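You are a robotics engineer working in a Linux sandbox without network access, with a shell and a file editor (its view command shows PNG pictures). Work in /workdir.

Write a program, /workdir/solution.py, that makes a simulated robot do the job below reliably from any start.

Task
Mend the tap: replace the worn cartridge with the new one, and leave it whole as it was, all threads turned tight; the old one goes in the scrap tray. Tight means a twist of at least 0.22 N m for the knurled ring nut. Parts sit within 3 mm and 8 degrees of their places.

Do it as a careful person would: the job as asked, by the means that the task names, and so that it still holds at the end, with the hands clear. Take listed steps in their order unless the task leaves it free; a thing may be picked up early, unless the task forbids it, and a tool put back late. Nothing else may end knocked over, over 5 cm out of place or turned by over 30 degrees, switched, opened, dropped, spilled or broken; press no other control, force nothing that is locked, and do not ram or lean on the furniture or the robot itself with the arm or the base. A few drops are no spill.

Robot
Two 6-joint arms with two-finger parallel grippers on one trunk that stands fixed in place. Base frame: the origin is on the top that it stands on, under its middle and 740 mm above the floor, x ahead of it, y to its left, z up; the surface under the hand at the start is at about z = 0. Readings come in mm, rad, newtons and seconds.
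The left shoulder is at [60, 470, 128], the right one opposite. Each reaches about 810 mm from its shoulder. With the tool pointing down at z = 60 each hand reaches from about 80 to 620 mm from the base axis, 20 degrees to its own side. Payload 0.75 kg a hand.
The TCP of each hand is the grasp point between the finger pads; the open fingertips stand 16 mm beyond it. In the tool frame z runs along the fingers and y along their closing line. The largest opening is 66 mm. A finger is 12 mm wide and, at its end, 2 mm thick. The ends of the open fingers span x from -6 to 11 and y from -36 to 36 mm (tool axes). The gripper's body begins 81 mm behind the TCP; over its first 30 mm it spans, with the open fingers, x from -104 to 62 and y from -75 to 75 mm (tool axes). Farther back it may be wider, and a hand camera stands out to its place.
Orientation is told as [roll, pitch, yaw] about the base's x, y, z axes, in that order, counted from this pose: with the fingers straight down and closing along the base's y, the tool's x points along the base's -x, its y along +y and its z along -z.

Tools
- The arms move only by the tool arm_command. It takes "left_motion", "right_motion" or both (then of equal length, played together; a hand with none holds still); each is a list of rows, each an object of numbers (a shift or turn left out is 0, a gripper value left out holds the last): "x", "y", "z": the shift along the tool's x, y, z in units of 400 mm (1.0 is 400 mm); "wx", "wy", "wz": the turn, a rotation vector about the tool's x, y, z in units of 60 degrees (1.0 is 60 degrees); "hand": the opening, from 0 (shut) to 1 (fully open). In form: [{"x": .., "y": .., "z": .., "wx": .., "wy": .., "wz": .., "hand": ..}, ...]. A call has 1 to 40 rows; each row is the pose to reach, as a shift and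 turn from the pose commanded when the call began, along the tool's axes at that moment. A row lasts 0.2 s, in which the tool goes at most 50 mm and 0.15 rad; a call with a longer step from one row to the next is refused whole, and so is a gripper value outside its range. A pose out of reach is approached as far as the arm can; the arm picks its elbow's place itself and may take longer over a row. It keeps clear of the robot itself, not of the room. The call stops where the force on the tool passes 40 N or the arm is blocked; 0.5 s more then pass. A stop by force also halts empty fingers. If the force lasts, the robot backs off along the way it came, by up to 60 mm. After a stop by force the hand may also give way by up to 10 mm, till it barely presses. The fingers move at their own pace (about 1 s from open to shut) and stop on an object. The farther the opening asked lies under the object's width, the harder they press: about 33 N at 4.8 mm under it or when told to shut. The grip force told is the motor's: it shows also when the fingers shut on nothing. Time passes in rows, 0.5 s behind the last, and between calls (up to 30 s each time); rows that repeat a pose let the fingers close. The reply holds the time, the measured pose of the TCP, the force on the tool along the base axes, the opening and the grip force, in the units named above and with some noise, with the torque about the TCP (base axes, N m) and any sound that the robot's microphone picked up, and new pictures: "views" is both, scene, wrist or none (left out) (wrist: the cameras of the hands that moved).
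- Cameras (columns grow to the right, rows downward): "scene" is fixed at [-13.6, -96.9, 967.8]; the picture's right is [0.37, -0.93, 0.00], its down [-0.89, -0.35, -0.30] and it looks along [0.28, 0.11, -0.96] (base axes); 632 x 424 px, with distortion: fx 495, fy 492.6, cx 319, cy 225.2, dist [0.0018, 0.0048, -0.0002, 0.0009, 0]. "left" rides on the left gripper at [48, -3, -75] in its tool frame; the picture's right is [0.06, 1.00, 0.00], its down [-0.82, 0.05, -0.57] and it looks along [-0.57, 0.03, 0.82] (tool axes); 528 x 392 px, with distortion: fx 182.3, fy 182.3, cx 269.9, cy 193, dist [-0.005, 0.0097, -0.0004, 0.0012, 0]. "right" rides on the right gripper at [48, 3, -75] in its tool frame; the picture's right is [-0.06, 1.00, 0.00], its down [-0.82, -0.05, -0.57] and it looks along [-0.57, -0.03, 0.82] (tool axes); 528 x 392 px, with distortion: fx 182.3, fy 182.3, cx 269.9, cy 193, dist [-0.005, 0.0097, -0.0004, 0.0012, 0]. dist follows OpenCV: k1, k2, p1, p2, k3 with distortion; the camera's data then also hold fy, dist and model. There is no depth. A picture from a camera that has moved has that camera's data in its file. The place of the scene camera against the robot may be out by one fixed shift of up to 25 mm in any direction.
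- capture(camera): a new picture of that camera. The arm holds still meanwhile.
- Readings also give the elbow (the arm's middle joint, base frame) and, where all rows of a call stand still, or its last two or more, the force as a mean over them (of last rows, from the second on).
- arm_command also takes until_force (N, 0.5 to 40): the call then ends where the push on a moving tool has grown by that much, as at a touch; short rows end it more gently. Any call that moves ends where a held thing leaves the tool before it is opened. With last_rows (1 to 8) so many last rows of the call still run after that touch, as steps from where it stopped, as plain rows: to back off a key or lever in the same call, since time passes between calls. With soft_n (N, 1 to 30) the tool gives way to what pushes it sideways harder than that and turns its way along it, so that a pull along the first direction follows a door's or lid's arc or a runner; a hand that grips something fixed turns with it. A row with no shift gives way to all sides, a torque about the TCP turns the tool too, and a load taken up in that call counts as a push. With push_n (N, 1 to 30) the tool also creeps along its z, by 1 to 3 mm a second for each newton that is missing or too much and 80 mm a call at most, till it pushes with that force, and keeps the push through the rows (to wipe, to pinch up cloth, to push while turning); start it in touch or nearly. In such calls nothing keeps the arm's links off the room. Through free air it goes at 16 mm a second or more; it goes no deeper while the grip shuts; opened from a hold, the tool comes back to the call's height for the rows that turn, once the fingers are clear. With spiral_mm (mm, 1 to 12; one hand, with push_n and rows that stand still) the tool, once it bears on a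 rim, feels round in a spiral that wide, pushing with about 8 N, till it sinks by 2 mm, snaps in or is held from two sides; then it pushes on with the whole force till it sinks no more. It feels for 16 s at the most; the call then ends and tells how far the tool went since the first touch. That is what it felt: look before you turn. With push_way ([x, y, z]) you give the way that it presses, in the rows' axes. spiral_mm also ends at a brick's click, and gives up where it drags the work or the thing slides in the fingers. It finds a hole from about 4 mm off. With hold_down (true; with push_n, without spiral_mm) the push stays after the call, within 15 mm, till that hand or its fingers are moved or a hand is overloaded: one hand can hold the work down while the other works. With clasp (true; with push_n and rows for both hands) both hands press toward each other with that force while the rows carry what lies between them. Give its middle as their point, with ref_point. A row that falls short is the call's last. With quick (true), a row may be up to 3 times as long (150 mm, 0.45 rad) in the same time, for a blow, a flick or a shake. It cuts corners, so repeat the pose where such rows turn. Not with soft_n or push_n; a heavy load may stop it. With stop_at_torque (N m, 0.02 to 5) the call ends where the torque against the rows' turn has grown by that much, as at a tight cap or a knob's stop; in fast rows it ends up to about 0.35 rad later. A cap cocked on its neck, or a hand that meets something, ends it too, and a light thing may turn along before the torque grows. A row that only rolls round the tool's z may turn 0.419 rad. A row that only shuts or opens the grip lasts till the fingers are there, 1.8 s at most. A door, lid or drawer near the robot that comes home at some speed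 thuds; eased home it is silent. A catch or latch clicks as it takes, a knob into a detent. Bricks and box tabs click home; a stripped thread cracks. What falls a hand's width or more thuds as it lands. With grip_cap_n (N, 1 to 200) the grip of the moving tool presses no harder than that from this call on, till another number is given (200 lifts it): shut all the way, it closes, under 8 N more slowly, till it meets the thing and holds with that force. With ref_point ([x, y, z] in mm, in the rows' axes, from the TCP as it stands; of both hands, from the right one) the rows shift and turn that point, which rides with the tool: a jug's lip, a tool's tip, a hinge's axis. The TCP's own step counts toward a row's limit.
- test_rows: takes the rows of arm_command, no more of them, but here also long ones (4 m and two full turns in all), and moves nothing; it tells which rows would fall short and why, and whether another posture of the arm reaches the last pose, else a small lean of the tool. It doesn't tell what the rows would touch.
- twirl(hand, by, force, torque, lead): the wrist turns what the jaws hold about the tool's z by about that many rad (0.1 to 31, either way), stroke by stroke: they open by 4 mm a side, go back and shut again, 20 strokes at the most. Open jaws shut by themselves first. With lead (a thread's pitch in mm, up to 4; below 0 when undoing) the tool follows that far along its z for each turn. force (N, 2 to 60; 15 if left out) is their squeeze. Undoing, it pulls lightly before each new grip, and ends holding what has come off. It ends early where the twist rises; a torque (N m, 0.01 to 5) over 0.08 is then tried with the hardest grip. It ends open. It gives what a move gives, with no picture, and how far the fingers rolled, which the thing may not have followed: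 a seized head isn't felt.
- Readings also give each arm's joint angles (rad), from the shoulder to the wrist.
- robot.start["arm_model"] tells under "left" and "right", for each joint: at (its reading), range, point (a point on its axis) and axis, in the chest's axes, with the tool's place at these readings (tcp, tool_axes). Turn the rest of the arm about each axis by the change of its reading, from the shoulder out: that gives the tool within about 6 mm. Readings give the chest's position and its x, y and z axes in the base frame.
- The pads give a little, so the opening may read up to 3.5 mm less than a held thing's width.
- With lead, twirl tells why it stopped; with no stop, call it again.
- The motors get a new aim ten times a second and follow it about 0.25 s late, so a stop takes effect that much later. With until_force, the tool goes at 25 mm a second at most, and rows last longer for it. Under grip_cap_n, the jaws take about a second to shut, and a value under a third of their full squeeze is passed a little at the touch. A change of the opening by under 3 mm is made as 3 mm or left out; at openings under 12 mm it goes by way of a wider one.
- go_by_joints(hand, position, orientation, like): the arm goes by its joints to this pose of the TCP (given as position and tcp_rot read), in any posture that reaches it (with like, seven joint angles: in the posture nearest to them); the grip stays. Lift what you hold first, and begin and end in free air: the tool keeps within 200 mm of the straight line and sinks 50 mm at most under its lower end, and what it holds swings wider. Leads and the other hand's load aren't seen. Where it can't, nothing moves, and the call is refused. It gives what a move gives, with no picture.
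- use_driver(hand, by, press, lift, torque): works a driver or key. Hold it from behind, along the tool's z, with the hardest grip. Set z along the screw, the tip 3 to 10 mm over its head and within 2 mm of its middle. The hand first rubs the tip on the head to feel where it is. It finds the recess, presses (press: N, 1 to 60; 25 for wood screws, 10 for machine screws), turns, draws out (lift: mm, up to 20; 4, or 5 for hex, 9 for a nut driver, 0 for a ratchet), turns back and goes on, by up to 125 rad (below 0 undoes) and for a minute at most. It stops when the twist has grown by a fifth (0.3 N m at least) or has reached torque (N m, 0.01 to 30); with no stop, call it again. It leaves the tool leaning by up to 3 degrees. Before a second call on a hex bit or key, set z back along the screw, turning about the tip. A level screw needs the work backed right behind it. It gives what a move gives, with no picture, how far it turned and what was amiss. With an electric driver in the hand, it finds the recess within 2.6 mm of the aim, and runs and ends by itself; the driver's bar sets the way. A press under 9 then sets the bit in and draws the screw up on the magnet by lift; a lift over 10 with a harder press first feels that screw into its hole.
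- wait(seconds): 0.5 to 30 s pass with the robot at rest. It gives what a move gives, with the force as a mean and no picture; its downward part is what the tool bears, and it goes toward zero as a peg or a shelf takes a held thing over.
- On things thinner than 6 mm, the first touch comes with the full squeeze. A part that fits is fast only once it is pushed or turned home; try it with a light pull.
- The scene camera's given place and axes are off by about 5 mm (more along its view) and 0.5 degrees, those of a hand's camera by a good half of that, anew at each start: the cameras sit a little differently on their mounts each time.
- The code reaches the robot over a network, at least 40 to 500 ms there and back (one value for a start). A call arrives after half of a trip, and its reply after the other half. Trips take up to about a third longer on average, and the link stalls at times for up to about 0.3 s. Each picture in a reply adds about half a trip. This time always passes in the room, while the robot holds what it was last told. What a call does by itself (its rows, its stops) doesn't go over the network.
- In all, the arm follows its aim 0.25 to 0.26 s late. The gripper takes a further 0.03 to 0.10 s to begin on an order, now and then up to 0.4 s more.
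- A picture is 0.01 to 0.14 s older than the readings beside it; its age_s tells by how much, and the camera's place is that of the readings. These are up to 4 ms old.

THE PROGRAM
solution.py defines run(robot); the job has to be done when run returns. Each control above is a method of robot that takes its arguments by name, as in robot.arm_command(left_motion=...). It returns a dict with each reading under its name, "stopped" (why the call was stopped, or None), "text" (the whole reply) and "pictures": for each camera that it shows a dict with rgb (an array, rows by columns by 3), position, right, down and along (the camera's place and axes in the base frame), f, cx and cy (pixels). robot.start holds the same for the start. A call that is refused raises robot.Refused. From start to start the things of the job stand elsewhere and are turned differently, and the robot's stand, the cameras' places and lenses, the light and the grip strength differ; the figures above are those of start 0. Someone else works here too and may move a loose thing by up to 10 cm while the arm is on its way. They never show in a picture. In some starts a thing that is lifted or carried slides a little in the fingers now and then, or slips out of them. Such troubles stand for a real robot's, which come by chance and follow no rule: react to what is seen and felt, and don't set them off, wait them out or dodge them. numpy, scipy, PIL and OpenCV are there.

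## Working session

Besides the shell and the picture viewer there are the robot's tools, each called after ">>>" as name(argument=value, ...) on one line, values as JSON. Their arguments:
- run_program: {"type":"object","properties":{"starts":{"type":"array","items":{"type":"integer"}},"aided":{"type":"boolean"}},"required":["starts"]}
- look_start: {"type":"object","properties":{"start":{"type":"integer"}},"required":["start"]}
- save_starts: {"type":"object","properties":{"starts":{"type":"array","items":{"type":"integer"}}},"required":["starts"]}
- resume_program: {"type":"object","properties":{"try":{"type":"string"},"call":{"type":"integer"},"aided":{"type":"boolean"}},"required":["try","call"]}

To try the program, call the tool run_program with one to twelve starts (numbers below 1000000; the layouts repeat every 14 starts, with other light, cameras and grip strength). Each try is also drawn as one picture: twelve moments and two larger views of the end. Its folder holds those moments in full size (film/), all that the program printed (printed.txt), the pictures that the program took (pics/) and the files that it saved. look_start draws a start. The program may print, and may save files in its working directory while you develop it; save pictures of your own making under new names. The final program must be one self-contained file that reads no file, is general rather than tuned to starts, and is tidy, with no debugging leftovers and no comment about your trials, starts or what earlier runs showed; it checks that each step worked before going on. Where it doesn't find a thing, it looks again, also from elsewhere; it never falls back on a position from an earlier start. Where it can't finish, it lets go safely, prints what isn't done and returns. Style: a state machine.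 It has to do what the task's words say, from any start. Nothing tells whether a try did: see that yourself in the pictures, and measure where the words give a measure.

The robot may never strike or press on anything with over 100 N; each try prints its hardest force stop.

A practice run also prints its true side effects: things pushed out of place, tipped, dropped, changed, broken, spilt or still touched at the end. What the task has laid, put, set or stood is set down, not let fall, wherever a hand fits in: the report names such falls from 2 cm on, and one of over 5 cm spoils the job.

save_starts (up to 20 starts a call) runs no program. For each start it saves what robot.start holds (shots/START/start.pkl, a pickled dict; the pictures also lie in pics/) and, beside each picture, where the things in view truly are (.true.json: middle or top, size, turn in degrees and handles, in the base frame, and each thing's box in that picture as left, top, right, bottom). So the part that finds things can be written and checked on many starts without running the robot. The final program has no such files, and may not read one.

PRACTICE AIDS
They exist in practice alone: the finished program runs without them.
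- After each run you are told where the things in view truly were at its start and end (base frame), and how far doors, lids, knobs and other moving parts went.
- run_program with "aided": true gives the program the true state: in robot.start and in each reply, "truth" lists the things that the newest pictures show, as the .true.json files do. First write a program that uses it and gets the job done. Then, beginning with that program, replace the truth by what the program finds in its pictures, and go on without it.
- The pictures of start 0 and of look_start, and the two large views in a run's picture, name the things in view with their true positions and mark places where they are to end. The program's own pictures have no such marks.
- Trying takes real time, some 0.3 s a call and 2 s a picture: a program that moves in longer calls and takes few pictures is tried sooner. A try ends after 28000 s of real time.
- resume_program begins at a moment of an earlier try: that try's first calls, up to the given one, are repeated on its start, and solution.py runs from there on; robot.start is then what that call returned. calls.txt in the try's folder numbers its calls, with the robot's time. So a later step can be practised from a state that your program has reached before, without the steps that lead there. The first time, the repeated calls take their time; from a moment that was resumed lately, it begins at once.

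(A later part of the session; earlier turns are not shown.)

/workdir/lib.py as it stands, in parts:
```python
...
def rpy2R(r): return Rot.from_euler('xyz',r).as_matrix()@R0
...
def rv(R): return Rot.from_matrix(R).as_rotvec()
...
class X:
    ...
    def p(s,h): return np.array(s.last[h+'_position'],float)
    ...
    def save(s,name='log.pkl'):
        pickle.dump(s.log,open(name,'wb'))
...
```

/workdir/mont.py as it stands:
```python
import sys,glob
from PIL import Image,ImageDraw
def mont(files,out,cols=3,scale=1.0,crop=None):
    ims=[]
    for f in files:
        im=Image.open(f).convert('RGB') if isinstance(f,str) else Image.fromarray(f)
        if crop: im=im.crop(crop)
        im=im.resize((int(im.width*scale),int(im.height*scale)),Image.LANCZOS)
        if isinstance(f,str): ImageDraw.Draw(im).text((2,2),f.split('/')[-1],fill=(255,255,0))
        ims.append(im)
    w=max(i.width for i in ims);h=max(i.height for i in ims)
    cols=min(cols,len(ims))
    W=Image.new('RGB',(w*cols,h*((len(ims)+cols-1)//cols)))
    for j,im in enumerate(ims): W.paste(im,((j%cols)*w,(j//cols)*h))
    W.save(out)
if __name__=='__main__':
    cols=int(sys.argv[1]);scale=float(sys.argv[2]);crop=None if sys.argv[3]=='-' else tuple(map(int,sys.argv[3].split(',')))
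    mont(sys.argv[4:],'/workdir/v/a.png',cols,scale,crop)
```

View /workdir/v/a.png

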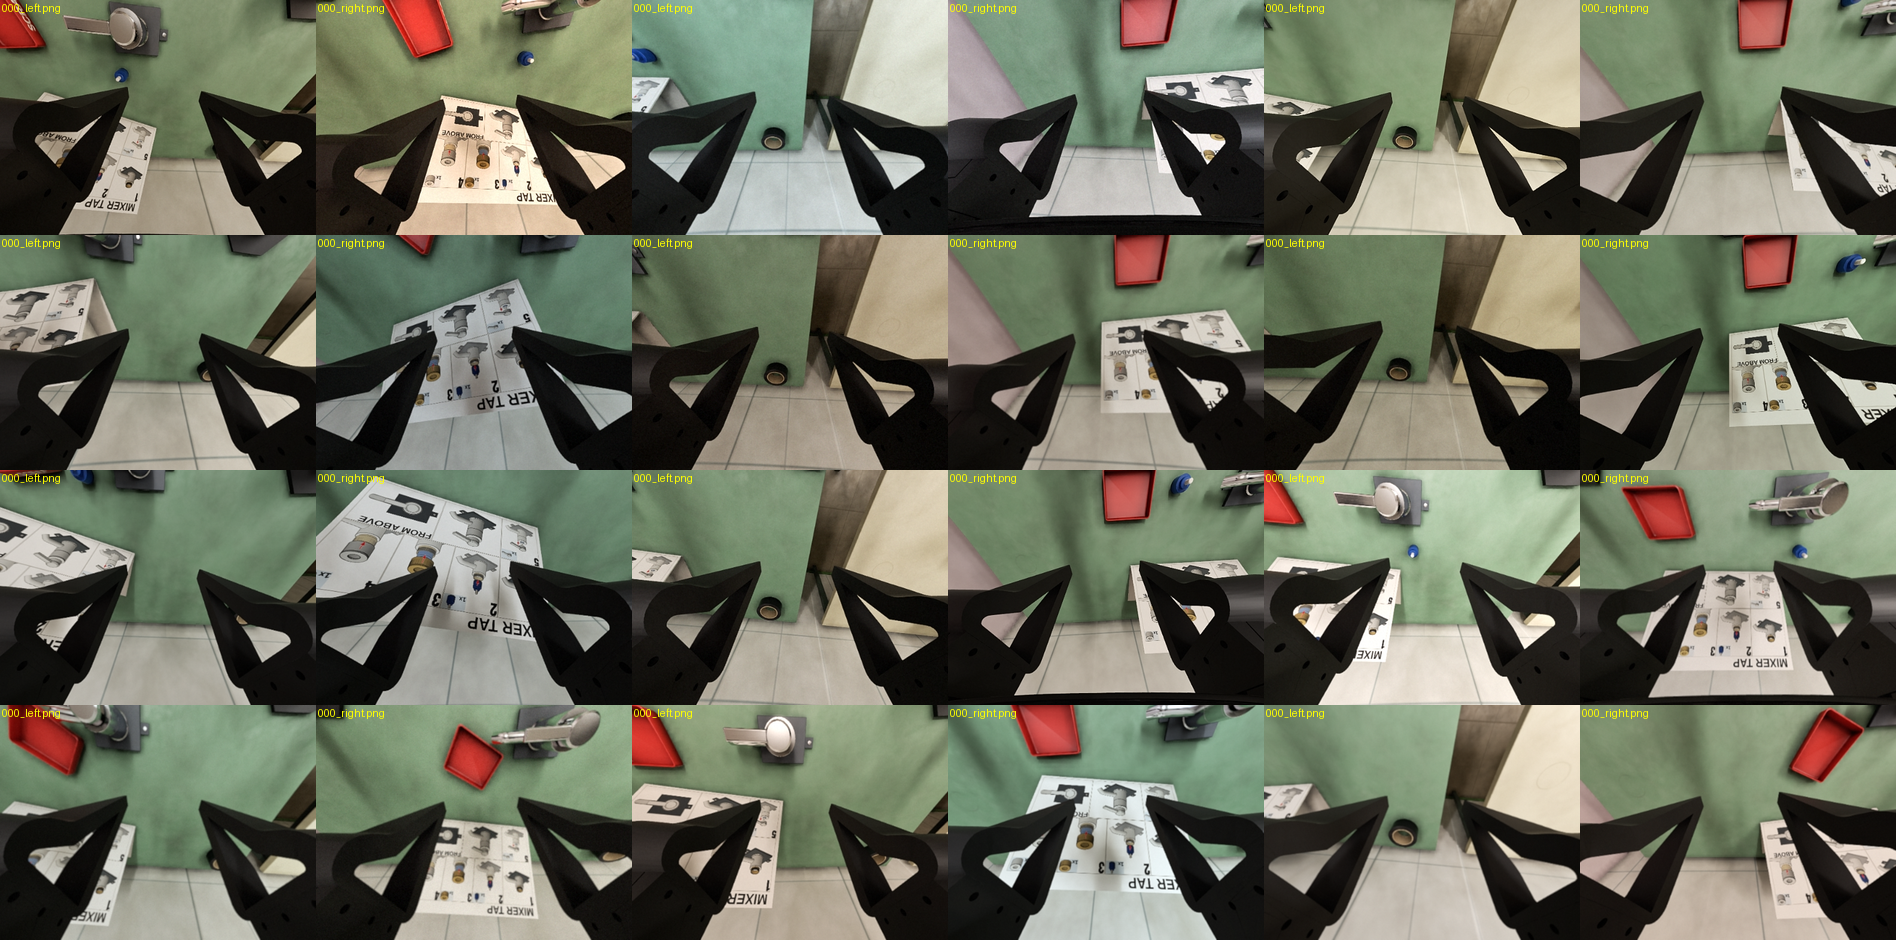

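```bash
cd /workdir; cat > an2.py <<'EOF'
from lib import *
for h in('left','right'):
    A=[]
    for i in range(74):
        s=pickle.load(open(f'shots/{i}/start.pkl','rb'));P=s['pictures'][h]
        R=rpy2R(s[h+'_tcp_rot']);p=np.array(s[h+'_position'])
        C=R.T@np.array([P['right'],P['down'],P['along']]).T
        A.append(np.r_[R.T@(P['position']-p),np.degrees(rv(C)),P['f'],P['cx'],P['cy'],P['dist'][:2]*100])
    A=np.array(A);print(A[:5],A.mean(0),A.std(0),sep='\n')
S=np.array([pickle.load(open(f'shots/{i}/start.pkl','rb'))['pictures']['scene']['position'] for i in range(74)]);print(S.min(0),S.max(0))
from mont import mont
mont([f'shots/{i}/pics/000_scene.png' for i in range(14,74,2)],'v/a.png',6,0.5)
EOF
python3 an2.py
```

```text
[[ 47.92  -2.09 -75.1  -28.01 -26.4   83.74 182.3  269.9  193.    -0.5    0.97]
 [ 47.26  -3.89 -75.12 -28.08 -26.47  83.61 182.3  269.9  193.    -0.5    0.97]
 [ 47.14  -3.88 -75.04 -28.17 -26.49  83.54 182.3  269.9  193.    -0.5    0.97]
 [ 48.66  -2.77 -74.69 -28.08 -26.46  83.61 182.3  269.9  193.    -0.5    0.97]
 [ 48.18  -3.8  -74.98 -28.13 -26.48  83.6  182.3  269.9  193.    -0.5    0.97]]
[ 47.53  -2.77 -74.99 -28.07 -26.45  83.63 182.3  269.9  193.    -0.5    0.97]
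[0.64 0.71 0.21 0.07 0.06 0.05 0.   0.   0.   0.   0.  ]
[[ 47.77   2.74 -75.41 -26.81 -28.48  90.19 182.3  269.9  193.    -0.5    0.97]
 [ 47.27   2.53 -75.62 -26.91 -28.63  90.17 182.3  269.9  193.    -0.5    0.97]
 [ 47.46   3.24 -75.21 -26.95 -28.62  90.21 182.3  269.9  193.    -0.5    0.97]
 [ 47.42   2.58 -75.41 -26.9  -28.54  90.18 182.3  269.9  193.    -0.5    0.97]
 [ 47.51   2.56 -75.44 -26.86 -28.56  90.17 182.3  269.9  193.    -0.5    0.97]]
[ 47.58   2.89 -75.37 -26.86 -28.53  90.2  182.3  269.9  193.    -0.5    0.97]
[0.27 0.24 0.14 0.07 0.06 0.06 0.   0.   0.   0.   0.  ]
[-570.6 -730.2  418.9] [  84.8  863.2 1561.8]
```

View /workdir/v/a.png

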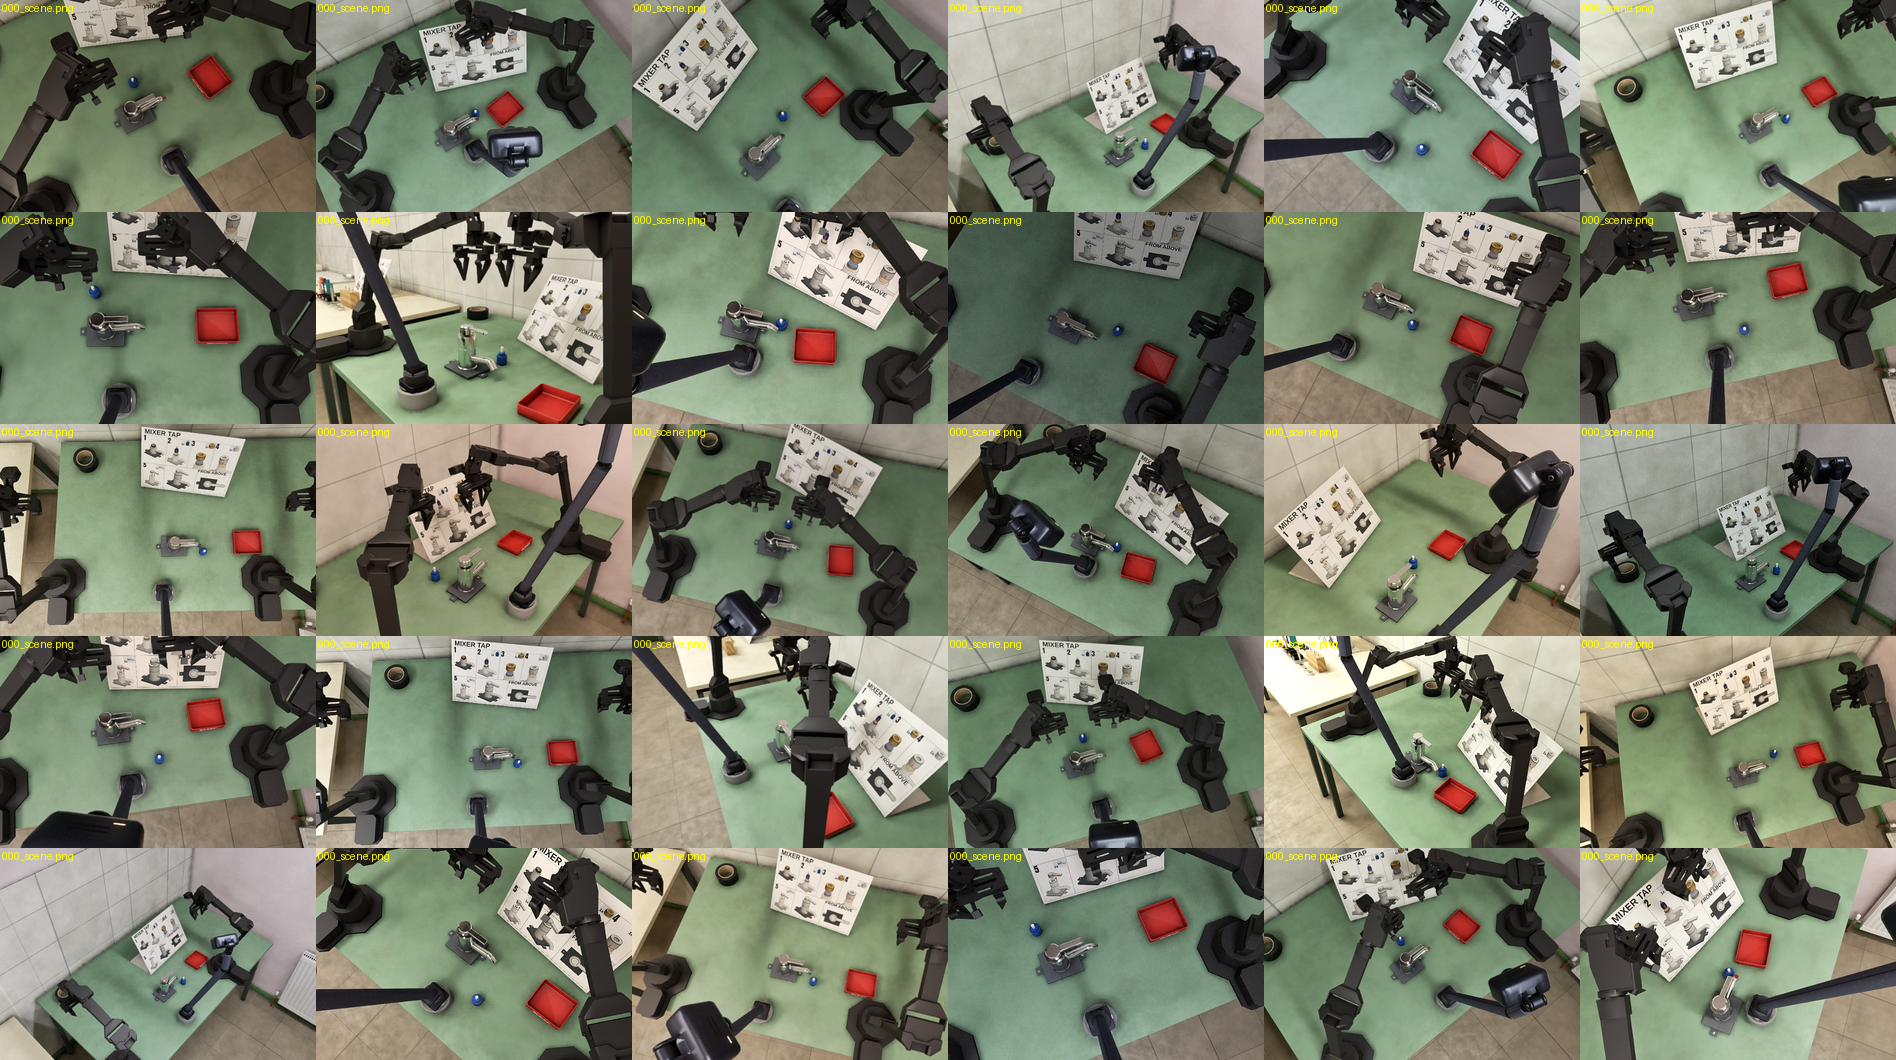

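```bash
cd /workdir; python3 - <<'EOF'
import pickle,numpy as np
from PIL import Image,ImageDraw
L=pickle.load(open('runs/005_start0/log.pkl','rb'))
im=L[7]['pic']['rgb']
im=(255*(im/255.)**0.6).astype(np.uint8)
I=Image.fromarray(im[130:370,60:470]).resize((410*4,240*4),Image.BICUBIC)
d=ImageDraw.Draw(I)
for u in range(60,470,20): d.line([((u-60+.5)*4,0),((u-60+.5)*4,8)],fill=(255,255,0)); d.text(((u-60)*4,10),str(u),fill=(255,255,0))
for v in range(140,370,20): d.line([(0,(v-130+.5)*4),(8,(v-130+.5)*4)],fill=(255,255,0)); d.text((10,(v-130)*4),str(v),fill=(255,255,0))
I.save('v/a.png')
im=L[0]['pic']['rgb'];print(im[44:60,240].T)
im=L[7]['pic']['rgb'];print(im[220,170:186].T)
EOF
```

```text
[[134 127 124 121 115 110 110 107  99  77  88 101 100 103 102  99]
 [150 147 144 140 133 128 127 122 112  87  92  99  99 101 101  97]
 [128 123 118 115 110 107 106 104  99  80  91 103 103 106 107 104]]
[[ 15   9   8  13  12  13  12  12   9  17  60  95  95  94  90  90]
 [ 13  10  10  13  13  13  15  14  11  19  61  96  97  95  90  90]
 [ 12   8   7  10  10  10  11  10   9  18  62  99 100  99  95  95]]
```

View /workdir/v/a.png

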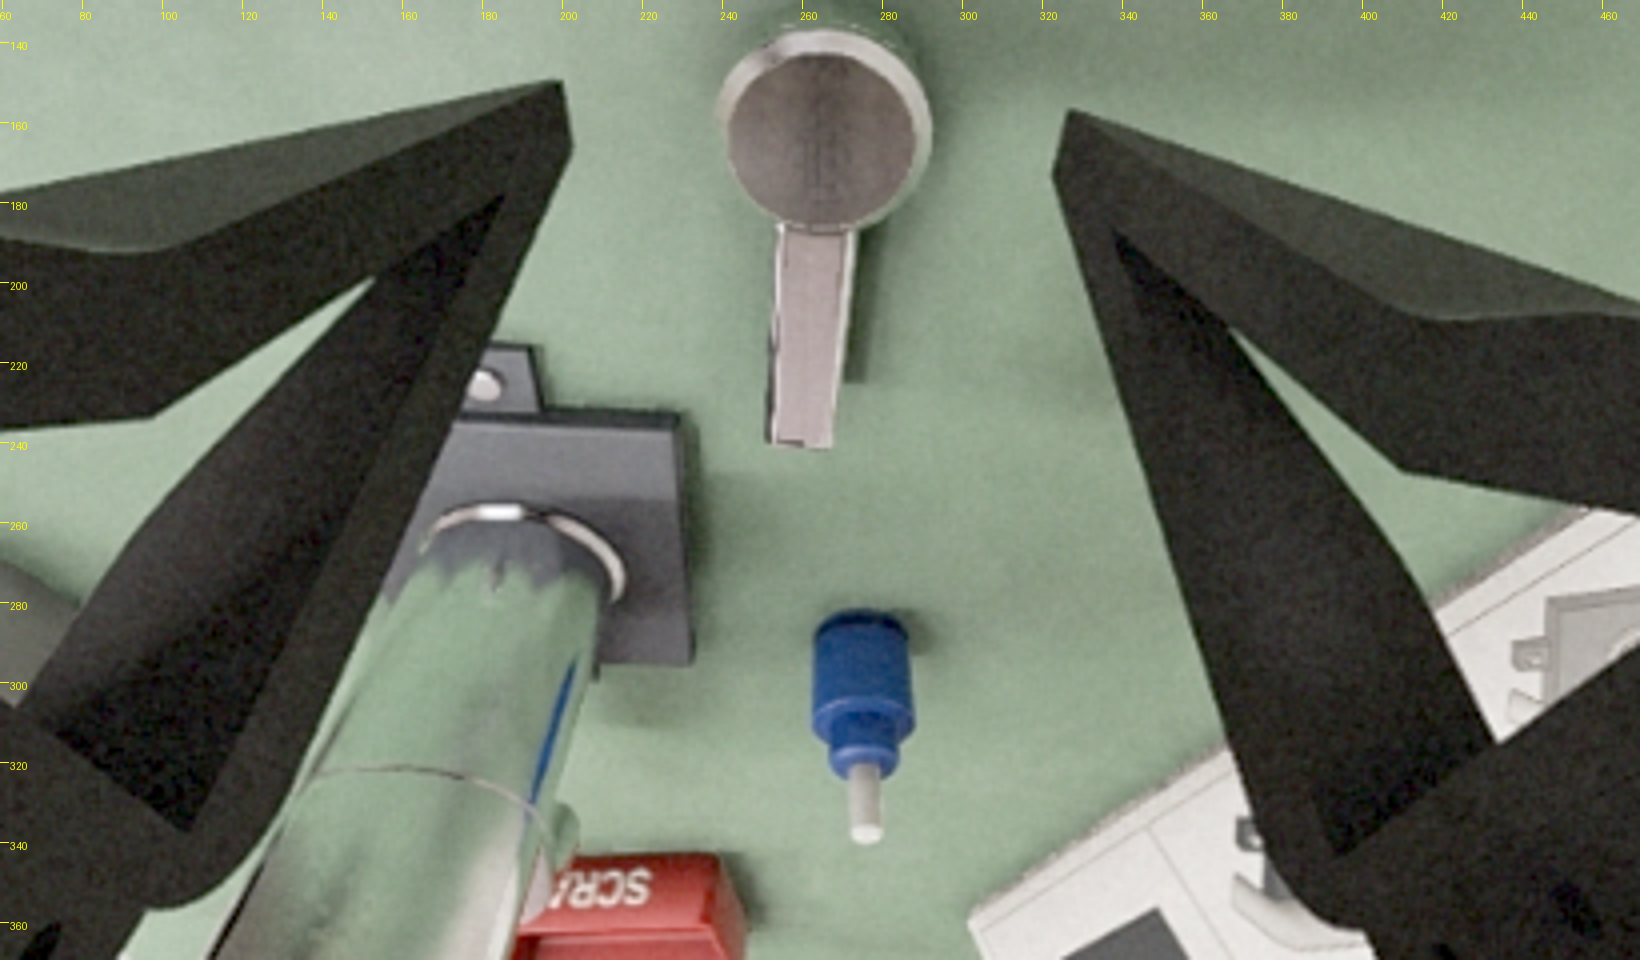

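```bash
mkdir -p /workdir/src; cd /workdir; cat > src/a_geom.py <<'EOF'
"""Replace the cartridge of a mixer tap with a two-armed robot.

The hand cameras do the measuring: edges of known shapes (the fingers, the tap's foot plate, the round
parts) are fitted to the pictures, which tells how far the arm's readings are from the truth and where
things are.  A state machine takes the tap apart, swaps the cartridge and builds the tap up again, and
checks every step by sight and by feel.  Lengths are in mm, angles in rad, poses are 4 x 4 matrices.
"""
import cv2
import numpy as np
from scipy import ndimage
from scipy.spatial.transform import Rotation

DEG = np.pi / 180
UP = np.array([0.0, 0.0, 1.0])
FINGERS_DOWN = np.diag([-1.0, 1.0, -1.0])


# ---------------------------------------------------------------- geometry

def turn(vector):
    return cv2.Rodrigues(np.asarray(vector, float))[0]


def turn_of(matrix):
    return Rotation.from_matrix(matrix).as_rotvec()


def pose(position=(0, 0, 0), rotation=None):
    out = np.eye(4)
    out[:3, 3] = position
    if rotation is not None:
        out[:3, :3] = rotation
    return out


def nudge(x):
    """The pose made of a shift x[:3] and a rotation vector x[3:]."""
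    return pose(x[:3], turn(x[3:]))


def gap_between(start, goal):
    """The shift and turn, along the outer axes, that take one pose to the other."""
    return np.r_[goal[:3, 3] - start[:3, 3], turn_of(goal[:3, :3] @ start[:3, :3].T)]


def moved(start, x):
    """The pose after a shift and a turn about its own origin, along the outer axes."""
    return pose(start[:3, 3] + x[:3], turn(x[3:]) @ start[:3, :3])


def carry(frame, points):
    return np.asarray(points, float) @ frame[:3, :3].T + frame[:3, 3]


def inverse(frame):
    return pose(-frame[:3, :3].T @ frame[:3, 3], frame[:3, :3].T)


def norm(v):
    return float(np.linalg.norm(v))


def wrap(angle):
    return (angle + np.pi) % (2 * np.pi) - np.pi


def heading(v):
    return float(np.arctan2(v[1], v[0]))


def along(angle):
    return np.array([np.cos(angle), np.sin(angle), 0.0])


def upright(position, yaw=0.0):
    return pose(position, turn(yaw * UP))


def hand_down(position, yaw):
    """A tool pose with the fingers straight down and the camera looking towards yaw."""
    return pose(position, turn(yaw * UP) @ FINGERS_DOWN)


def yaw_of_hand(tool):
    return heading(-tool[:3, 0])


def lean_of(frame):
    return float(np.arccos(np.clip(abs(frame[2, 2]), 0, 1)))


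# ---------------------------------------------------------------- pictures

class Picture:
    """One camera picture, its lens and its stated place."""

    def __init__(self, data):
        self.rgb = np.asarray(data["rgb"], np.float32)
        self.height, self.width = self.rgb.shape[:2]
        self.focal = np.array([data["f"], data.get("fy", data["f"])], float)
        self.centre = np.array([data["cx"], data["cy"]], float) - 0.5
        self.dist = np.asarray(data.get("dist", np.zeros(5)), float)
        u, _, vt = np.linalg.svd(np.array([data["right"], data["down"], data["along"]], float).T)
        self.place = pose(data["position"], u @ vt)
        self.smooth = cv2.GaussianBlur(self.rgb, (0, 0), 0.6)

    def project(self, points):
        """Pixels of points given in the camera's frame."""
        z = np.maximum(points[..., 2], 1.0)
        x, y = np.clip(points[..., 0] / z, -3, 3), np.clip(points[..., 1] / z, -3, 3)
        k1, k2, p1, p2, k3 = self.dist
        r2 = x * x + y * y
        radial = 1 + r2 * (k1 + r2 * (k2 + r2 * k3))
        u = x * radial + 2 * p1 * x * y + p2 * (r2 + 2 * x * x)
        v = y * radial + 2 * p2 * x * y + p1 * (r2 + 2 * y * y)
        return np.stack([u, v], -1) * self.focal + self.centre

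    def rays(self, pixels):
        matrix = np.array([[self.focal[0], 0, self.centre[0]], [0, self.focal[1], self.centre[1]], [0, 0, 1]])
        flat = cv2.undistortPoints(np.asarray(pixels, float).reshape(-1, 1, 2), matrix, self.dist)[:, 0]
        return np.c_[flat, np.ones(len(flat))]

    def on_level(self, place, pixels, z):
        """Where the rays through these pixels meet the level z, for a camera at place."""
        rays = self.rays(pixels) @ place[:3, :3].T
        return place[:3, 3] + rays * ((z - place[2, 3]) / np.minimum(rays[:, 2], -1e-3))[:, None]

    def holds(self, pixels, margin=2):
        u, v = pixels[..., 0], pixels[..., 1]
        return (u > margin) & (v > margin) & (u < self.width - 1 - margin) & (v < self.height - 1 - margin)


def sample(image, pixels):
    """Bilinear values of an image at an array of pixels."""
    flat = np.asarray(pixels, np.float32).reshape(-1, 2)
    rows = -(-len(flat) // 1024)
    grid = np.resize(flat, (rows, 1024, 2))
    values = cv2.remap(image, grid, None, cv2.INTER_LINEAR, borderMode=cv2.BORDER_REPLICATE)
    return values.reshape((rows * 1024,) + image.shape[2:])[:len(flat)].reshape(pixels.shape[:-1] + image.shape[2:])
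EOF
cat > fing.py <<'EOF'
import sys,pickle
exec(open('src/a_geom.py').read())
from lib import rpy2R
from scipy.optimize import least_squares
from scipy.sparse import lil_matrix
np.set_printoptions(precision=2,suppress=True,linewidth=200)
D=[]
for i in range(74):
    s=pickle.load(open(f'shots/{i}/start.pkl','rb'))
    for h in('left','right'):
        P=Picture(s['pictures'][h]);T=pose(s[h+'_position'],rpy2R(s[h+'_tcp_rot']))
        D.append([h,P,inverse(T)@P.place])
for h in('left','right'):
    M=[d[2] for d in D if d[0]==h]
    m=pose(np.mean([a[:3,3] for a in M],0),Rotation.from_matrix([a[:3,:3] for a in M]).mean().as_matrix());print(h,m[:3,3],turn_of(m[:3,:3])/DEG)
    for d in D:
        if d[0]==h:d[2]=m
h,P,M=D[0]
r=P.rays([(199.5,150),(202.5,167),(135,322),(60,177)])@M[:3,:3].T
Y=np.array([-33,-33,-33,-48])
V=M[:3,3]+r*((Y-M[1,3])/r[:,1])[:,None];print(V)
def model(V,M,x,P):
    pts=[];tan=[]
    for s in(1,-1):
        W=V*[1,s,1]
        for a,b,n,lo,hi in((3,0,20,.2,.97),(0,1,5,.25,.75),(1,2,30,.03,.85)):
            pts.append(W[a]+np.linspace(lo,hi,n)[:,None]*(W[b]-W[a]));tan.append(np.tile((W[b]-W[a])*s,(n,1)))
    pts=np.vstack(pts);tan=np.vstack(tan);tan/=np.linalg.norm(tan,axis=1)[:,None]
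    I=inverse(moved(M,x));uv=P.project(carry(I,pts));t=P.project(carry(I,pts+tan*.1))-uv;t/=np.linalg.norm(t,axis=1)[:,None]
    return uv,np.c_[t[:,1],-t[:,0]]
X=np.zeros((len(D),6));obs=[None]*len(D)
def find(k,reach):
    h,P,M=D[k];uv,n=model(V,M,X[k],P);o=np.arange(-reach,reach+.01,.25)
    g=np.sqrt(P.smooth.mean(2)+5) if reach>2 else P.smooth.mean(2)
    pr=sample(g,uv[:,None]+n[:,None]*(o[None,:,None]+.5))-sample(g,uv[:,None]+n[:,None]*(o[None,:,None]-.5))
    j=pr.argmax(1);w=np.maximum(pr-.5*pr.max(1,keepdims=True),0)*(np.abs(o-o[j][:,None])<2)
    off=(w*o).sum(1)/(w.sum(1)+1e-9);obs[k]=(uv+n*off[:,None],n)
def r1(k,x,V):
    h,P,M=D[k];uv,n=model(V,M,x,P);return np.r_[((uv-obs[k][0])*n).sum(1)/.4,x[:3]/3,x[3:]/(.5*DEG)]
for k,(h,P,M) in enumerate(D):
    g=cv2.GaussianBlur(np.sqrt(P.rgb.mean(2)+5),(0,0),2);best=-1
    rng=np.random.default_rng(0)
    for it in range(900):
        x=np.r_[rng.normal(0,4,3),0,0,0] if it<400 else X[k]+np.r_[rng.normal(0,1.2,3),0,0,0]
        uv,n=model(V,M,x,P);sc=np.clip(sample(g,uv+n*3)-sample(g,uv-n*3),-3,3).mean()
        if sc>best:best=sc;X[k]=x
for reach in(8,4,2,2):
    for k in range(len(D)):
        find(k,reach);X[k]=least_squares(lambda x:r1(k,x,V),X[k],loss='soft_l1',x_scale=[1,1,1,.01,.01,.01]).x
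    if reach>4: continue
    free=[(0,0),(0,2),(1,0),(1,2),(2,0),(3,0),(3,1)]
    def VV(v):
        W=V.copy()
        for (a,b),e in zip(free,v):W[a,b]+=e
        return W
    for it in range(3):
        H=np.zeros((7,7));g=np.zeros(7);keep=[]
        for k in range(len(D)):
            r=r1(k,X[k],V);w=1/np.sqrt(1+r**2);w[-6:]=1
            Jx=np.array([(r1(k,X[k]+e*1e-4,V)-r)/1e-4 for e in np.eye(6)]).T;Jv=np.array([(r1(k,X[k],VV(e*1e-3))-r)/1e-3 for e in np.eye(7)]).T
            A=np.linalg.inv(Jx.T*w@Jx);B=Jx.T*w@Jv;H+=Jv.T*w@Jv-B.T@A@B;g+=Jv.T*w@r-B.T@A@(Jx.T*w@r);keep.append((A,B,Jx.T*w@r))
        dv=-np.linalg.solve(H,g);V=VV(dv)
        for k,(A,B,gx) in enumerate(keep):X[k]-=A@(gx+B@dv)
    print(V.tolist(),np.median([np.median(np.abs(r1(k,X[k],V)[:-6]))*.4 for k in range(len(D))]))
print(np.c_[X[:,:3],X[:,3:]/DEG][:10]);print(X[0::2].mean(0),X[1::2].mean(0),X[:,:3].std(0),X[:,3:].std(0)/DEG,np.abs(X[:,:3]).max(0))
print(np.mean([r1(k,X[k],V)[:-6]*.4 for k in range(len(D))],0))
EOF
time python3 fing.py
```

```text
left [ 47.53  -2.77 -74.99] [-28.07 -26.45  83.63]
right [ 47.58   2.89 -75.37] [-26.86 -28.53  90.2 ]
[[ 13.47 -33.     4.86]
 [  4.65 -33.     5.04]
 [ -6.79 -33.   -56.34]
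 [ 24.15 -48.   -39.67]]
[[8.85911055803502, -33.0, 14.902218440166253], [-1.184774756404429, -33.0, 14.990846291811579], [-13.169245792880808, -33.0, -56.34162420622722], [22.9042225165347, -46.8544455882865, -39.665662311141695]] 0.09210896225717724
[[8.91594705585396, -33.0, 15.067129064003229], [-1.3840297071849041, -33.0, 15.194731588803196], [-13.321351590754062, -33.0, -56.34162420622722], [22.91008307232147, -46.642510908200016, -39.665662311141695]] 0.08070099689135621
[[8.91237239990244, -33.0, 15.080037505479101], [-1.3847078577002054, -33.0, 15.186494883953399], [-13.326190193478793, -33.0, -56.34162420622722], [22.922197449737173, -46.59672563803086, -39.665662311141695]] 0.07935502032489579
[[-0.5   2.93  0.42 -0.11 -0.27 -0.23]
 [ 2.21  1.62 -1.85 -0.74  0.41 -0.26]
 [ 1.79  2.71 -3.65 -0.28  0.22 -0.5 ]
 [ 1.37 -2.6   2.27  0.07  0.5   0.12]
 [ 2.44  0.2  -4.98  0.28  0.06 -0.2 ]
 [-0.26 -1.14  1.16 -0.55  0.17 -0.05]
 [ 3.44  0.15 -5.3   0.68  0.41  0.16]
 [ 0.43  0.13  0.74 -0.5   0.08 -0.32]
 [ 0.44 -0.27 -2.57  0.39  0.21 -0.07]
 [-1.5  -1.21  3.57 -0.36 -0.24  0.  ]]
[ 0.26  0.5  -1.44  0.01  0.    0.  ] [-0.26 -0.11  1.44 -0.01 -0.    0.  ] [1.85 1.63 3.47] [0.47 0.34 0.38] [ 4.67  6.46 10.64]
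[-0.02  0.01 -0.    0.01 -0.03 -0.01 -0.02 -0.02 -0.04 -0.05 -0.03 -0.02 -0.02 -0.06 -0.04 -0.03 -0.03 -0.02  0.03  0.24  0.02  0.02  0.04 -0.01  0.01 -0.01 -0.07 -0.03  0.01  0.   -0.03 -0.02  0.01
  0.   -0.01 -0.03 -0.04 -0.04 -0.03 -0.02 -0.02 -0.02 -0.02 -0.01  0.01 -0.03 -0.01 -0.   -0.02  0.    0.01  0.01  0.01  0.02 -0.02  0.07  0.05  0.02  0.02  0.   -0.   -0.   -0.   -0.04 -0.07 -0.06
 -0.08 -0.12 -0.14 -0.13 -0.1  -0.04  0.08  0.15  0.28 -0.04 -0.03 -0.02 -0.07 -0.05  0.01 -0.01 -0.05 -0.01 -0.02 -0.   -0.01 -0.01 -0.03  0.02  0.01  0.01 -0.    0.04  0.02  0.04  0.01  0.02  0.01
 -0.    0.01  0.03 -0.03 -0.02 -0.05 -0.06 -0.08 -0.02 -0.01 -0.01]
real	0m45.405s
user	0m44.535s
sys	0m0.787s
```

```bash
cd /workdir; cat > src/b_edges.py <<'EOF'


# ---------------------------------------------------------------- fitting edges

ANY = (0.0, 0.0, 0.0)
BRIGHTER = (0.3, 0.5, 0.2)
GREENER = (-1.0, 2.0, -1.0)


class Edges:
    """Points on the edges of a shape, each with its direction and the colour change that is expected
    on crossing it from left to right in the picture's sense (ANY if that is not known)."""

    def __init__(self, points, tangents, change=ANY, label=0):
        self.points = np.asarray(points, float).reshape(-1, 3)
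        self.tangents = np.array(np.broadcast_to(tangents, self.points.shape), float)
        self.change = np.array(np.broadcast_to(change, self.points.shape), float)
        self.label = np.array(np.broadcast_to(label, len(self.points)))

    def __add__(self, other):
        return Edges(*(np.concatenate([getattr(self, key), getattr(other, key)])
                       for key in ("points", "tangents", "change", "label")))

    def __getitem__(self, keep):
        return Edges(self.points[keep], self.tangents[keep], self.change[keep], self.label[keep])

    def __len__(self):
        return len(self.points)

    def seen(self, picture, frame):
        """Pixels and unit normals of the points, for the shape at frame in the camera's axes."""
        pixels = picture.project(carry(frame, self.points))
        ahead = picture.project(carry(frame, self.points + 0.1 * self.tangents)) - pixels
        ahead /= np.linalg.norm(ahead, axis=1)[:, None] + 1e-9
        return pixels, np.c_[ahead[:, 1], -ahead[:, 0]]


def line(a, b, count, change=ANY, label=0, span=(0.06, 0.94)):
    a, b = np.asarray(a, float), np.asarray(b, float)
    return Edges(a + np.linspace(*span, count)[:, None] * (b - a), (b - a) / norm(b - a), change, label)


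def ring(radius, z, count=48, change=ANY, label=0):
    a = np.linspace(0, 2 * np.pi, count, endpoint=False)
    return Edges(np.c_[radius * np.cos(a), radius * np.sin(a), np.full(count, z)],
                 np.c_[np.sin(a), -np.cos(a), np.zeros(count)], change, label)


def hidden(points, eye, barrels):
    """Which points are hidden from the eye by upright cylinders (radius, bottom, top) round the axis."""
    out = np.zeros(len(points), bool)
    way = eye - points
    rise = np.where(np.abs(way[:, 2]) < 1e-6, 1e-6, way[:, 2])
    nearest = -(points[:, :2] * way[:, :2]).sum(1) / ((way[:, :2] ** 2).sum(1) + 1e-9)
    for radius, bottom, top in barrels:
        a, b = (bottom - points[:, 2]) / rise, (top - points[:, 2]) / rise
        first, last = np.maximum(np.minimum(a, b), 0), np.minimum(np.maximum(a, b), 1)
        t = np.clip(nearest, first, last)
        out |= (last > first) & (np.linalg.norm(points[:, :2] + t[:, None] * way[:, :2], axis=1) < radius)
    return out


def contrast(picture, pixels, normals, change, half=0.6):
    """How strongly the picture changes across the edge points, in the way that is expected."""
    step = sample(picture.smooth, pixels + half * normals) - sample(picture.smooth, pixels - half * normals)
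    return np.where(change.any(-1), (step * change).sum(-1), np.sqrt((step ** 2).mean(-1)))


def find_edges(picture, pixels, normals, change, reach):
    """The offset along each normal to the best edge within reach, and that edge's strength."""
    offsets = np.arange(-reach - 1, reach + 1.01, 0.25)
    profile = contrast(picture, pixels[:, None] + normals[:, None] * offsets[:, None], normals[:, None],
                       change[:, None])
    peak = np.zeros_like(profile, bool)
    peak[:, 1:-1] = (profile[:, 1:-1] >= profile[:, :-2]) & (profile[:, 1:-1] >= profile[:, 2:])
    merit = np.where(peak & (np.abs(offsets) <= reach), profile, 0) * np.exp(-0.7 * (offsets / reach) ** 2)
    best = merit.argmax(1)
    strength = np.where(merit.max(1) > 0, profile[np.arange(len(best)), best], 0)
    weight = np.maximum(profile - 0.7 * strength[:, None], 0) * (np.abs(offsets - offsets[best][:, None]) <= 1)
    return (weight * offsets).sum(1) / (weight.sum(1) + 1e-9), strength


class Fit:
    """The result of fit_edges: the pose and, for each label, the share of points that lie on an edge."""

    def __init__(self, frame, x, edges, good):
        self.frame, self.x, self.edges, self.good = frame, x, edges, good

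    def share(self, *labels):
        chosen = np.isin(self.edges.label, labels) if labels else np.ones(len(self.good), bool)
        return float(self.good[chosen].mean()) if chosen.sum() >= 5 else 0.0

    def count(self, *labels):
        return int((self.good & np.isin(self.edges.label, labels)).sum())


def fit_edges(picture, frame_of, edges_of, spread, x=None, reaches=(4, 2.5, 1.5, 1.5), faint=3.0):
    """Finds the parameters x at which the shape's edges lie on the picture's.

    frame_of(x) is the shape's pose in the camera's axes, edges_of(pose) are its edges in view, and
    spread tells how far from zero each parameter is expected to be."""
    spread = np.asarray(spread, float)
    x = np.zeros(len(spread)) if x is None else np.array(x, float)
    for reach in reaches:
        edges = edges_of(frame_of(x))
        if len(edges) < 8:
            return Fit(frame_of(x), x, edges, np.zeros(len(edges), bool))
        pixels, normals = edges.seen(picture, frame_of(x))
        offset, strength = find_edges(picture, pixels, normals, edges.change, reach)
        targets = pixels + normals * offset[:, None]
        trust = np.clip(strength / faint - 1, 0, 1)

        def misses(y):
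            return ((picture.project(carry(frame_of(y), edges.points)) - targets) * normals).sum(1)

        for width in (reach, reach / 2, reach / 3):
            miss = misses(x)
            slope = np.array([misses(x + 1e-3 * step) - miss for step in np.diag(spread)]).T / 1e-3
            weight = trust / (1 + (miss / width) ** 2) ** 2 / 0.7 ** 2
            x -= spread * np.linalg.solve(slope.T * weight @ slope + np.eye(len(x)),
                                          slope.T @ (weight * miss) + x / spread)
    return Fit(frame_of(x), x, edges, (trust > 0.3) & (np.abs(misses(x)) < 0.9))


def merits(picture, edges, frames, half=1.5, enough=25.0):
    """How well the edges match the picture at each of many poses."""
    frames = np.asarray(frames)
    axes = frames[:, :3, :3].transpose(0, 2, 1)
    points = edges.points @ axes + frames[:, None, :3, 3]
    pixels = picture.project(points)
    ahead = picture.project(points + 0.1 * edges.tangents @ axes) - pixels
    ahead /= np.linalg.norm(ahead, axis=-1, keepdims=True) + 1e-9
    normals = np.stack([ahead[..., 1], -ahead[..., 0]], -1)
    values = contrast(picture, pixels, normals, edges.change[None], half)
    return (np.tanh(values / enough) * picture.holds(pixels)).mean(1)


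def grid(*axes):
    return np.stack(np.meshgrid(*axes, indexing="ij"), -1).reshape(-1, len(axes))


def steps(limit, size):
    return np.arange(-round(limit / size), round(limit / size) + 1) * size


def shifted(frame, shifts):
    """Many copies of a pose, shifted along the outer axes."""
    frames = np.repeat(frame[None], len(shifts), 0)
    frames[:, :3, 3] += shifts
    return frames


# ---------------------------------------------------------------- the fingers

# Corners of a finger's outline in the tool frame; y counts outwards from the gripping face.
FINGER = np.array([[22.9, 13.6, -39.7], [8.9, 0.0, 15.1], [-1.4, 0.0, 15.2], [-13.3, 0.0, -56.3]])


def finger_corners(gap, side):
    return (FINGER + [0, gap / 2, 0]) * [1, side, 1]


def finger_edges(gap):
    edges = None
    for side in (-1, 1):
        outer, tip_near, tip_far, root = finger_corners(gap, side)
        change = -side * np.array(BRIGHTER)
        for piece in (line(outer, tip_near, 20, change, span=(0.2, 0.95)),
                      line(tip_near, tip_far, 5, change, span=(0.25, 0.75)),
                      line(tip_far, root, 30, change, span=(0.03, 0.8))):
            edges = piece if edges is None else edges + piece
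    return edges


def fit_mount(picture, stated, gap):
    """The camera's true pose on the hand, from the outline of the open fingers; None if it isn't seen."""
    edges = finger_edges(gap)
    shifts = grid(steps(9, 1.5), steps(9, 1.5), steps(14, 2))
    frames = shifted(inverse(stated), -shifts @ stated[:3, :3])
    start = shifts[merits(picture, edges, frames, 3.0).argmax()]
    fit = fit_edges(picture, lambda x: inverse(moved(stated, x)), lambda frame: edges,
                    [3, 3, 5] + [0.4 * DEG] * 3, np.r_[start, 0, 0, 0], (6, 4, 2.5, 1.5))
    return inverse(fit.frame) if fit.share() > 0.75 else None


def behind_fingers(picture, mount, gap, pixels, margin=3):
    """Which pixels the fingers cover, or lie too close to them."""
    out = np.zeros(len(pixels), bool)
    for side in (-1, 1):
        corners = picture.project(carry(inverse(mount), finger_corners(gap, side)))
        inside = np.ones(len(pixels), bool)
        for a, b in zip(corners, corners[1:]):
            normal = np.array([b[1] - a[1], a[0] - b[0]]) / norm(b - a)
            inside &= -side * (pixels - a) @ normal < margin
        out |= inside
    return out
EOF
cat > dev.py <<'EOF'
import pickle,glob,sys,json
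for f in sorted(glob.glob('/workdir/src/*.py')): exec(compile(open(f).read(),f,'exec'))
from lib import rpy2R
from mont import mont
np.set_printoptions(precision=2,suppress=True,linewidth=200)
def overlay(P,items,crop=(130,0,410,280),s=3):
    x0,y0,x1,y1=crop
    im=cv2.resize(P.rgb[y0:y1,x0:x1],None,fx=s,fy=s,interpolation=cv2.INTER_CUBIC).clip(0,255).astype(np.uint8)
    for it in items:
        if it is None: continue
        e,fr,good=(it.edges,it.frame,it.good) if hasattr(it,'edges') else (it[0],it[1],None)
        if not len(e): continue
        uv=P.project(carry(fr,e.points))
        for k,(u,v) in enumerate(uv):
            c=(255,255,0) if good is None else ((0,255,255) if good[k] else (255,0,0))
            cv2.circle(im,(int(((u-x0+.5)*s-.5)*16),int(((v-y0+.5)*s-.5)*16)),14,c,-1,cv2.LINE_AA,4)
    return im
def tool_of(e,h): return pose(e[h+'_position'],rpy2R(e[h+'_tcp_rot']))
EOF
cat > ba1.py <<'EOF'
from dev import *
s=pickle.load(open('shots/0/start.pkl','rb'));P=Picture(s['pictures']['left']);stated=inverse(tool_of(s,'left'))@P.place
mount=fit_mount(P,stated,66);print(gap_between(stated,mount))
def plate(d):
    a,b,h,tw,tl,th=d[:6];E=None
    for s in(1,-1):
        for p,q,n,z in(((a,b),(a,-b),30,h),((a,-b),(tw+2,-b),10,h),((-tw-2,-b),(-a,-b),10,h),((tw,-b-3),(tw,-tl),4,th),((tw,-tl),(-tw,-tl),6,th),((-tw,-tl),(-tw,-b-3),4,th)):
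            l=line((s*p[0],s*p[1],z),(s*q[0],s*q[1],z),n,GREENER,0,(.1,.9) if n<8 else(.04,.96));E=l if E is None else E+l
    return E
d0=[50,60,12,12,82,8]
TAP=upright([215,50,0])
V=[]
for run,idx in(('003',[0,1,2,3,4]),('005',[0,1,2,9,10,11]),('006',[3,4,5,6,7]),('007',[0,1,3]),('008',[0,1,6,7,8,9,10,15,16])):
    L=[e for e in pickle.load(open(f'runs/{run}_start0/log.pkl','rb'))]
    for i in idx:
        e=L[i]
        if e['cam']!='left':continue
        P=Picture(e['pic']);T=tool_of(e,'left');gap=e['left_finger_gap']
        def eo(fr):
            E=plate(d0);eye=inverse(fr)[:3,3];uv=P.project(carry(fr,E.points))
            return E[~hidden(E.points,eye,[(33,12,125)])&P.holds(uv)&~behind_fingers(P,mount,gap,uv)]
        fo=lambda x:inverse(moved(T,x)@mount)@TAP
        f=fit_edges(P,fo,eo,[10,10,10,.1,.1,.1],reaches=(10,6,4,2.5,1.5,1.5))
        print(run,i,T[:3,3],'%.0f'%(yaw_of_hand(T)/DEG),f.x[:3],f.x[3:]/DEG,'%.2f'%f.share(),len(f.edges))
        V.append((run,i,P,T,gap,f))
pickle.dump([(r,i,T,g,f.x) for r,i,P,T,g,f in V],open('ba1.pkl','wb'))
mont([overlay(v[2],[v[5]],s=2) for v in V[1::3][:6]],'v/a.png',3)
EOF
python3 ba1.py
```

```text
[-0.92  2.32  0.43 -0.   -0.01 -0.01]
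003 0 [216.9  51.8 236.5] 0 [ 1.19 -0.37  3.54] [-0.24 -1.16  1.32] 0.78 104
003 1 [217.2  51.7 181.7] 0 [ 1.68 -2.41  3.37] [ 0.16 -0.98  0.98] 0.79 90
003 2 [191.9  49.8 170. ] -0 [ 2.7  -2.14  3.6 ] [-0.02 -0.85  1.03] 0.87 94
003 3 [213.6  50.7 181.4] -90 [ 0.13 -0.67  3.85] [-0.32 -1.25  0.95] 1.00 67
003 4 [213.4  98.3 176.6] -90 [ 1.37 -1.94  3.02] [ 0.1  -0.97  0.94] 0.99 85
005 0 [209.4  55.6 140.1] -90 [-1.9  -1.76  3.54] [-0.02 -2.13  0.71] 0.99 69
005 1 [214.1  57.3 140.4] -90 [ 1.92 -1.29  3.17] [-0.33 -0.6   0.84] 1.00 68
005 2 [209.7  55.4 202. ] -90 [ 0.62 -2.18  3.41] [ 0.36 -1.31  1.24] 0.99 71
005 9 [210.3  56.  105.9] -90 [ 1.63 -3.28  3.44] [ 0.56 -0.52  0.73] 0.98 66
005 10 [214.1  57.2 106. ] -90 [-0.07 -2.38  3.28] [ 0.1  -1.47  0.73] 0.99 68
005 11 [212.4  57.  133.7] -89 [ 2.39 -3.49  3.4 ] [ 0.66 -0.53  0.66] 0.97 65
006 3 [213.2  55.5 154.9] -90 [-0.74 -2.13  3.36] [ 0.09 -1.63  0.89] 0.99 67
006 4 [212.6  55.9 103.2] -90 [ 0.6  -2.44  3.44] [ 0.07 -1.    0.72] 1.00 67
006 5 [214.6  49.7 103.2] -92 [ 1.11 -2.64  3.06] [ 0.19 -0.69  0.69] 0.98 54
006 6 [214.7  47.8 100.6] -93 [ 2.03 -2.5   3.4 ] [ 0.32 -0.32  0.88] 1.00 54
006 7 [213.4  49.9  93.6] -3 [-0.15 -1.95  3.61] [-0.29 -1.68  0.55] 0.88 81
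007 0 [214.7  51.4 103.8] -77 [ 2.13 -2.63  3.27] [ 0.13 -0.22  0.72] 1.00 64
007 1 [215.   52.2 111.4] -0 [-0.37 -1.22  3.64] [-0.48 -1.81  0.79] 0.89 79
007 3 [216.3  52.1 112.8] 0 [-0.12 -1.96  3.35] [ 0.01 -1.77  0.68] 0.87 79
008 0 [214.7  52.8 176.8] -0 [-0.75 -0.38  4.21] [-0.46 -1.84  0.98] 0.88 86
008 1 [212.2  54.3 246.8] -90 [ 0.76 -2.12  2.53] [ 0.38 -1.14  1.32] 0.77 98
008 6 [216.7  51.9 160.1] -90 [ 0.74 -1.86  3.11] [ 0.02 -1.13  0.99] 0.97 66
008 7 [214.3  53.  116.8] -90 [ 0.19 -1.78  3.17] [-0.18 -1.19  0.74] 0.95 66
008 8 [214.4  54.1 116.7] -90 [-0.02 -2.69  3.14] [ 0.36 -1.36  0.76] 0.98 65
008 9 [214.5  54.  147.9] -90 [ 2.24 -2.64  2.94] [ 0.44 -0.6   1.03] 1.00 64
008 10 [215.7  52.1 204.5] -90 [ 1.22 -1.38  3.11] [ 0.15 -1.14  1.21] 0.97 67
008 15 [214.2  51.5 119.3] -90 [ 1.12 -2.02  2.79] [-0.   -0.75  0.67] 0.98 65
008 16 [214.    9.7 119.6] -90 [0. 0. 0.] [0. 0. 0.] 0.00 0
```

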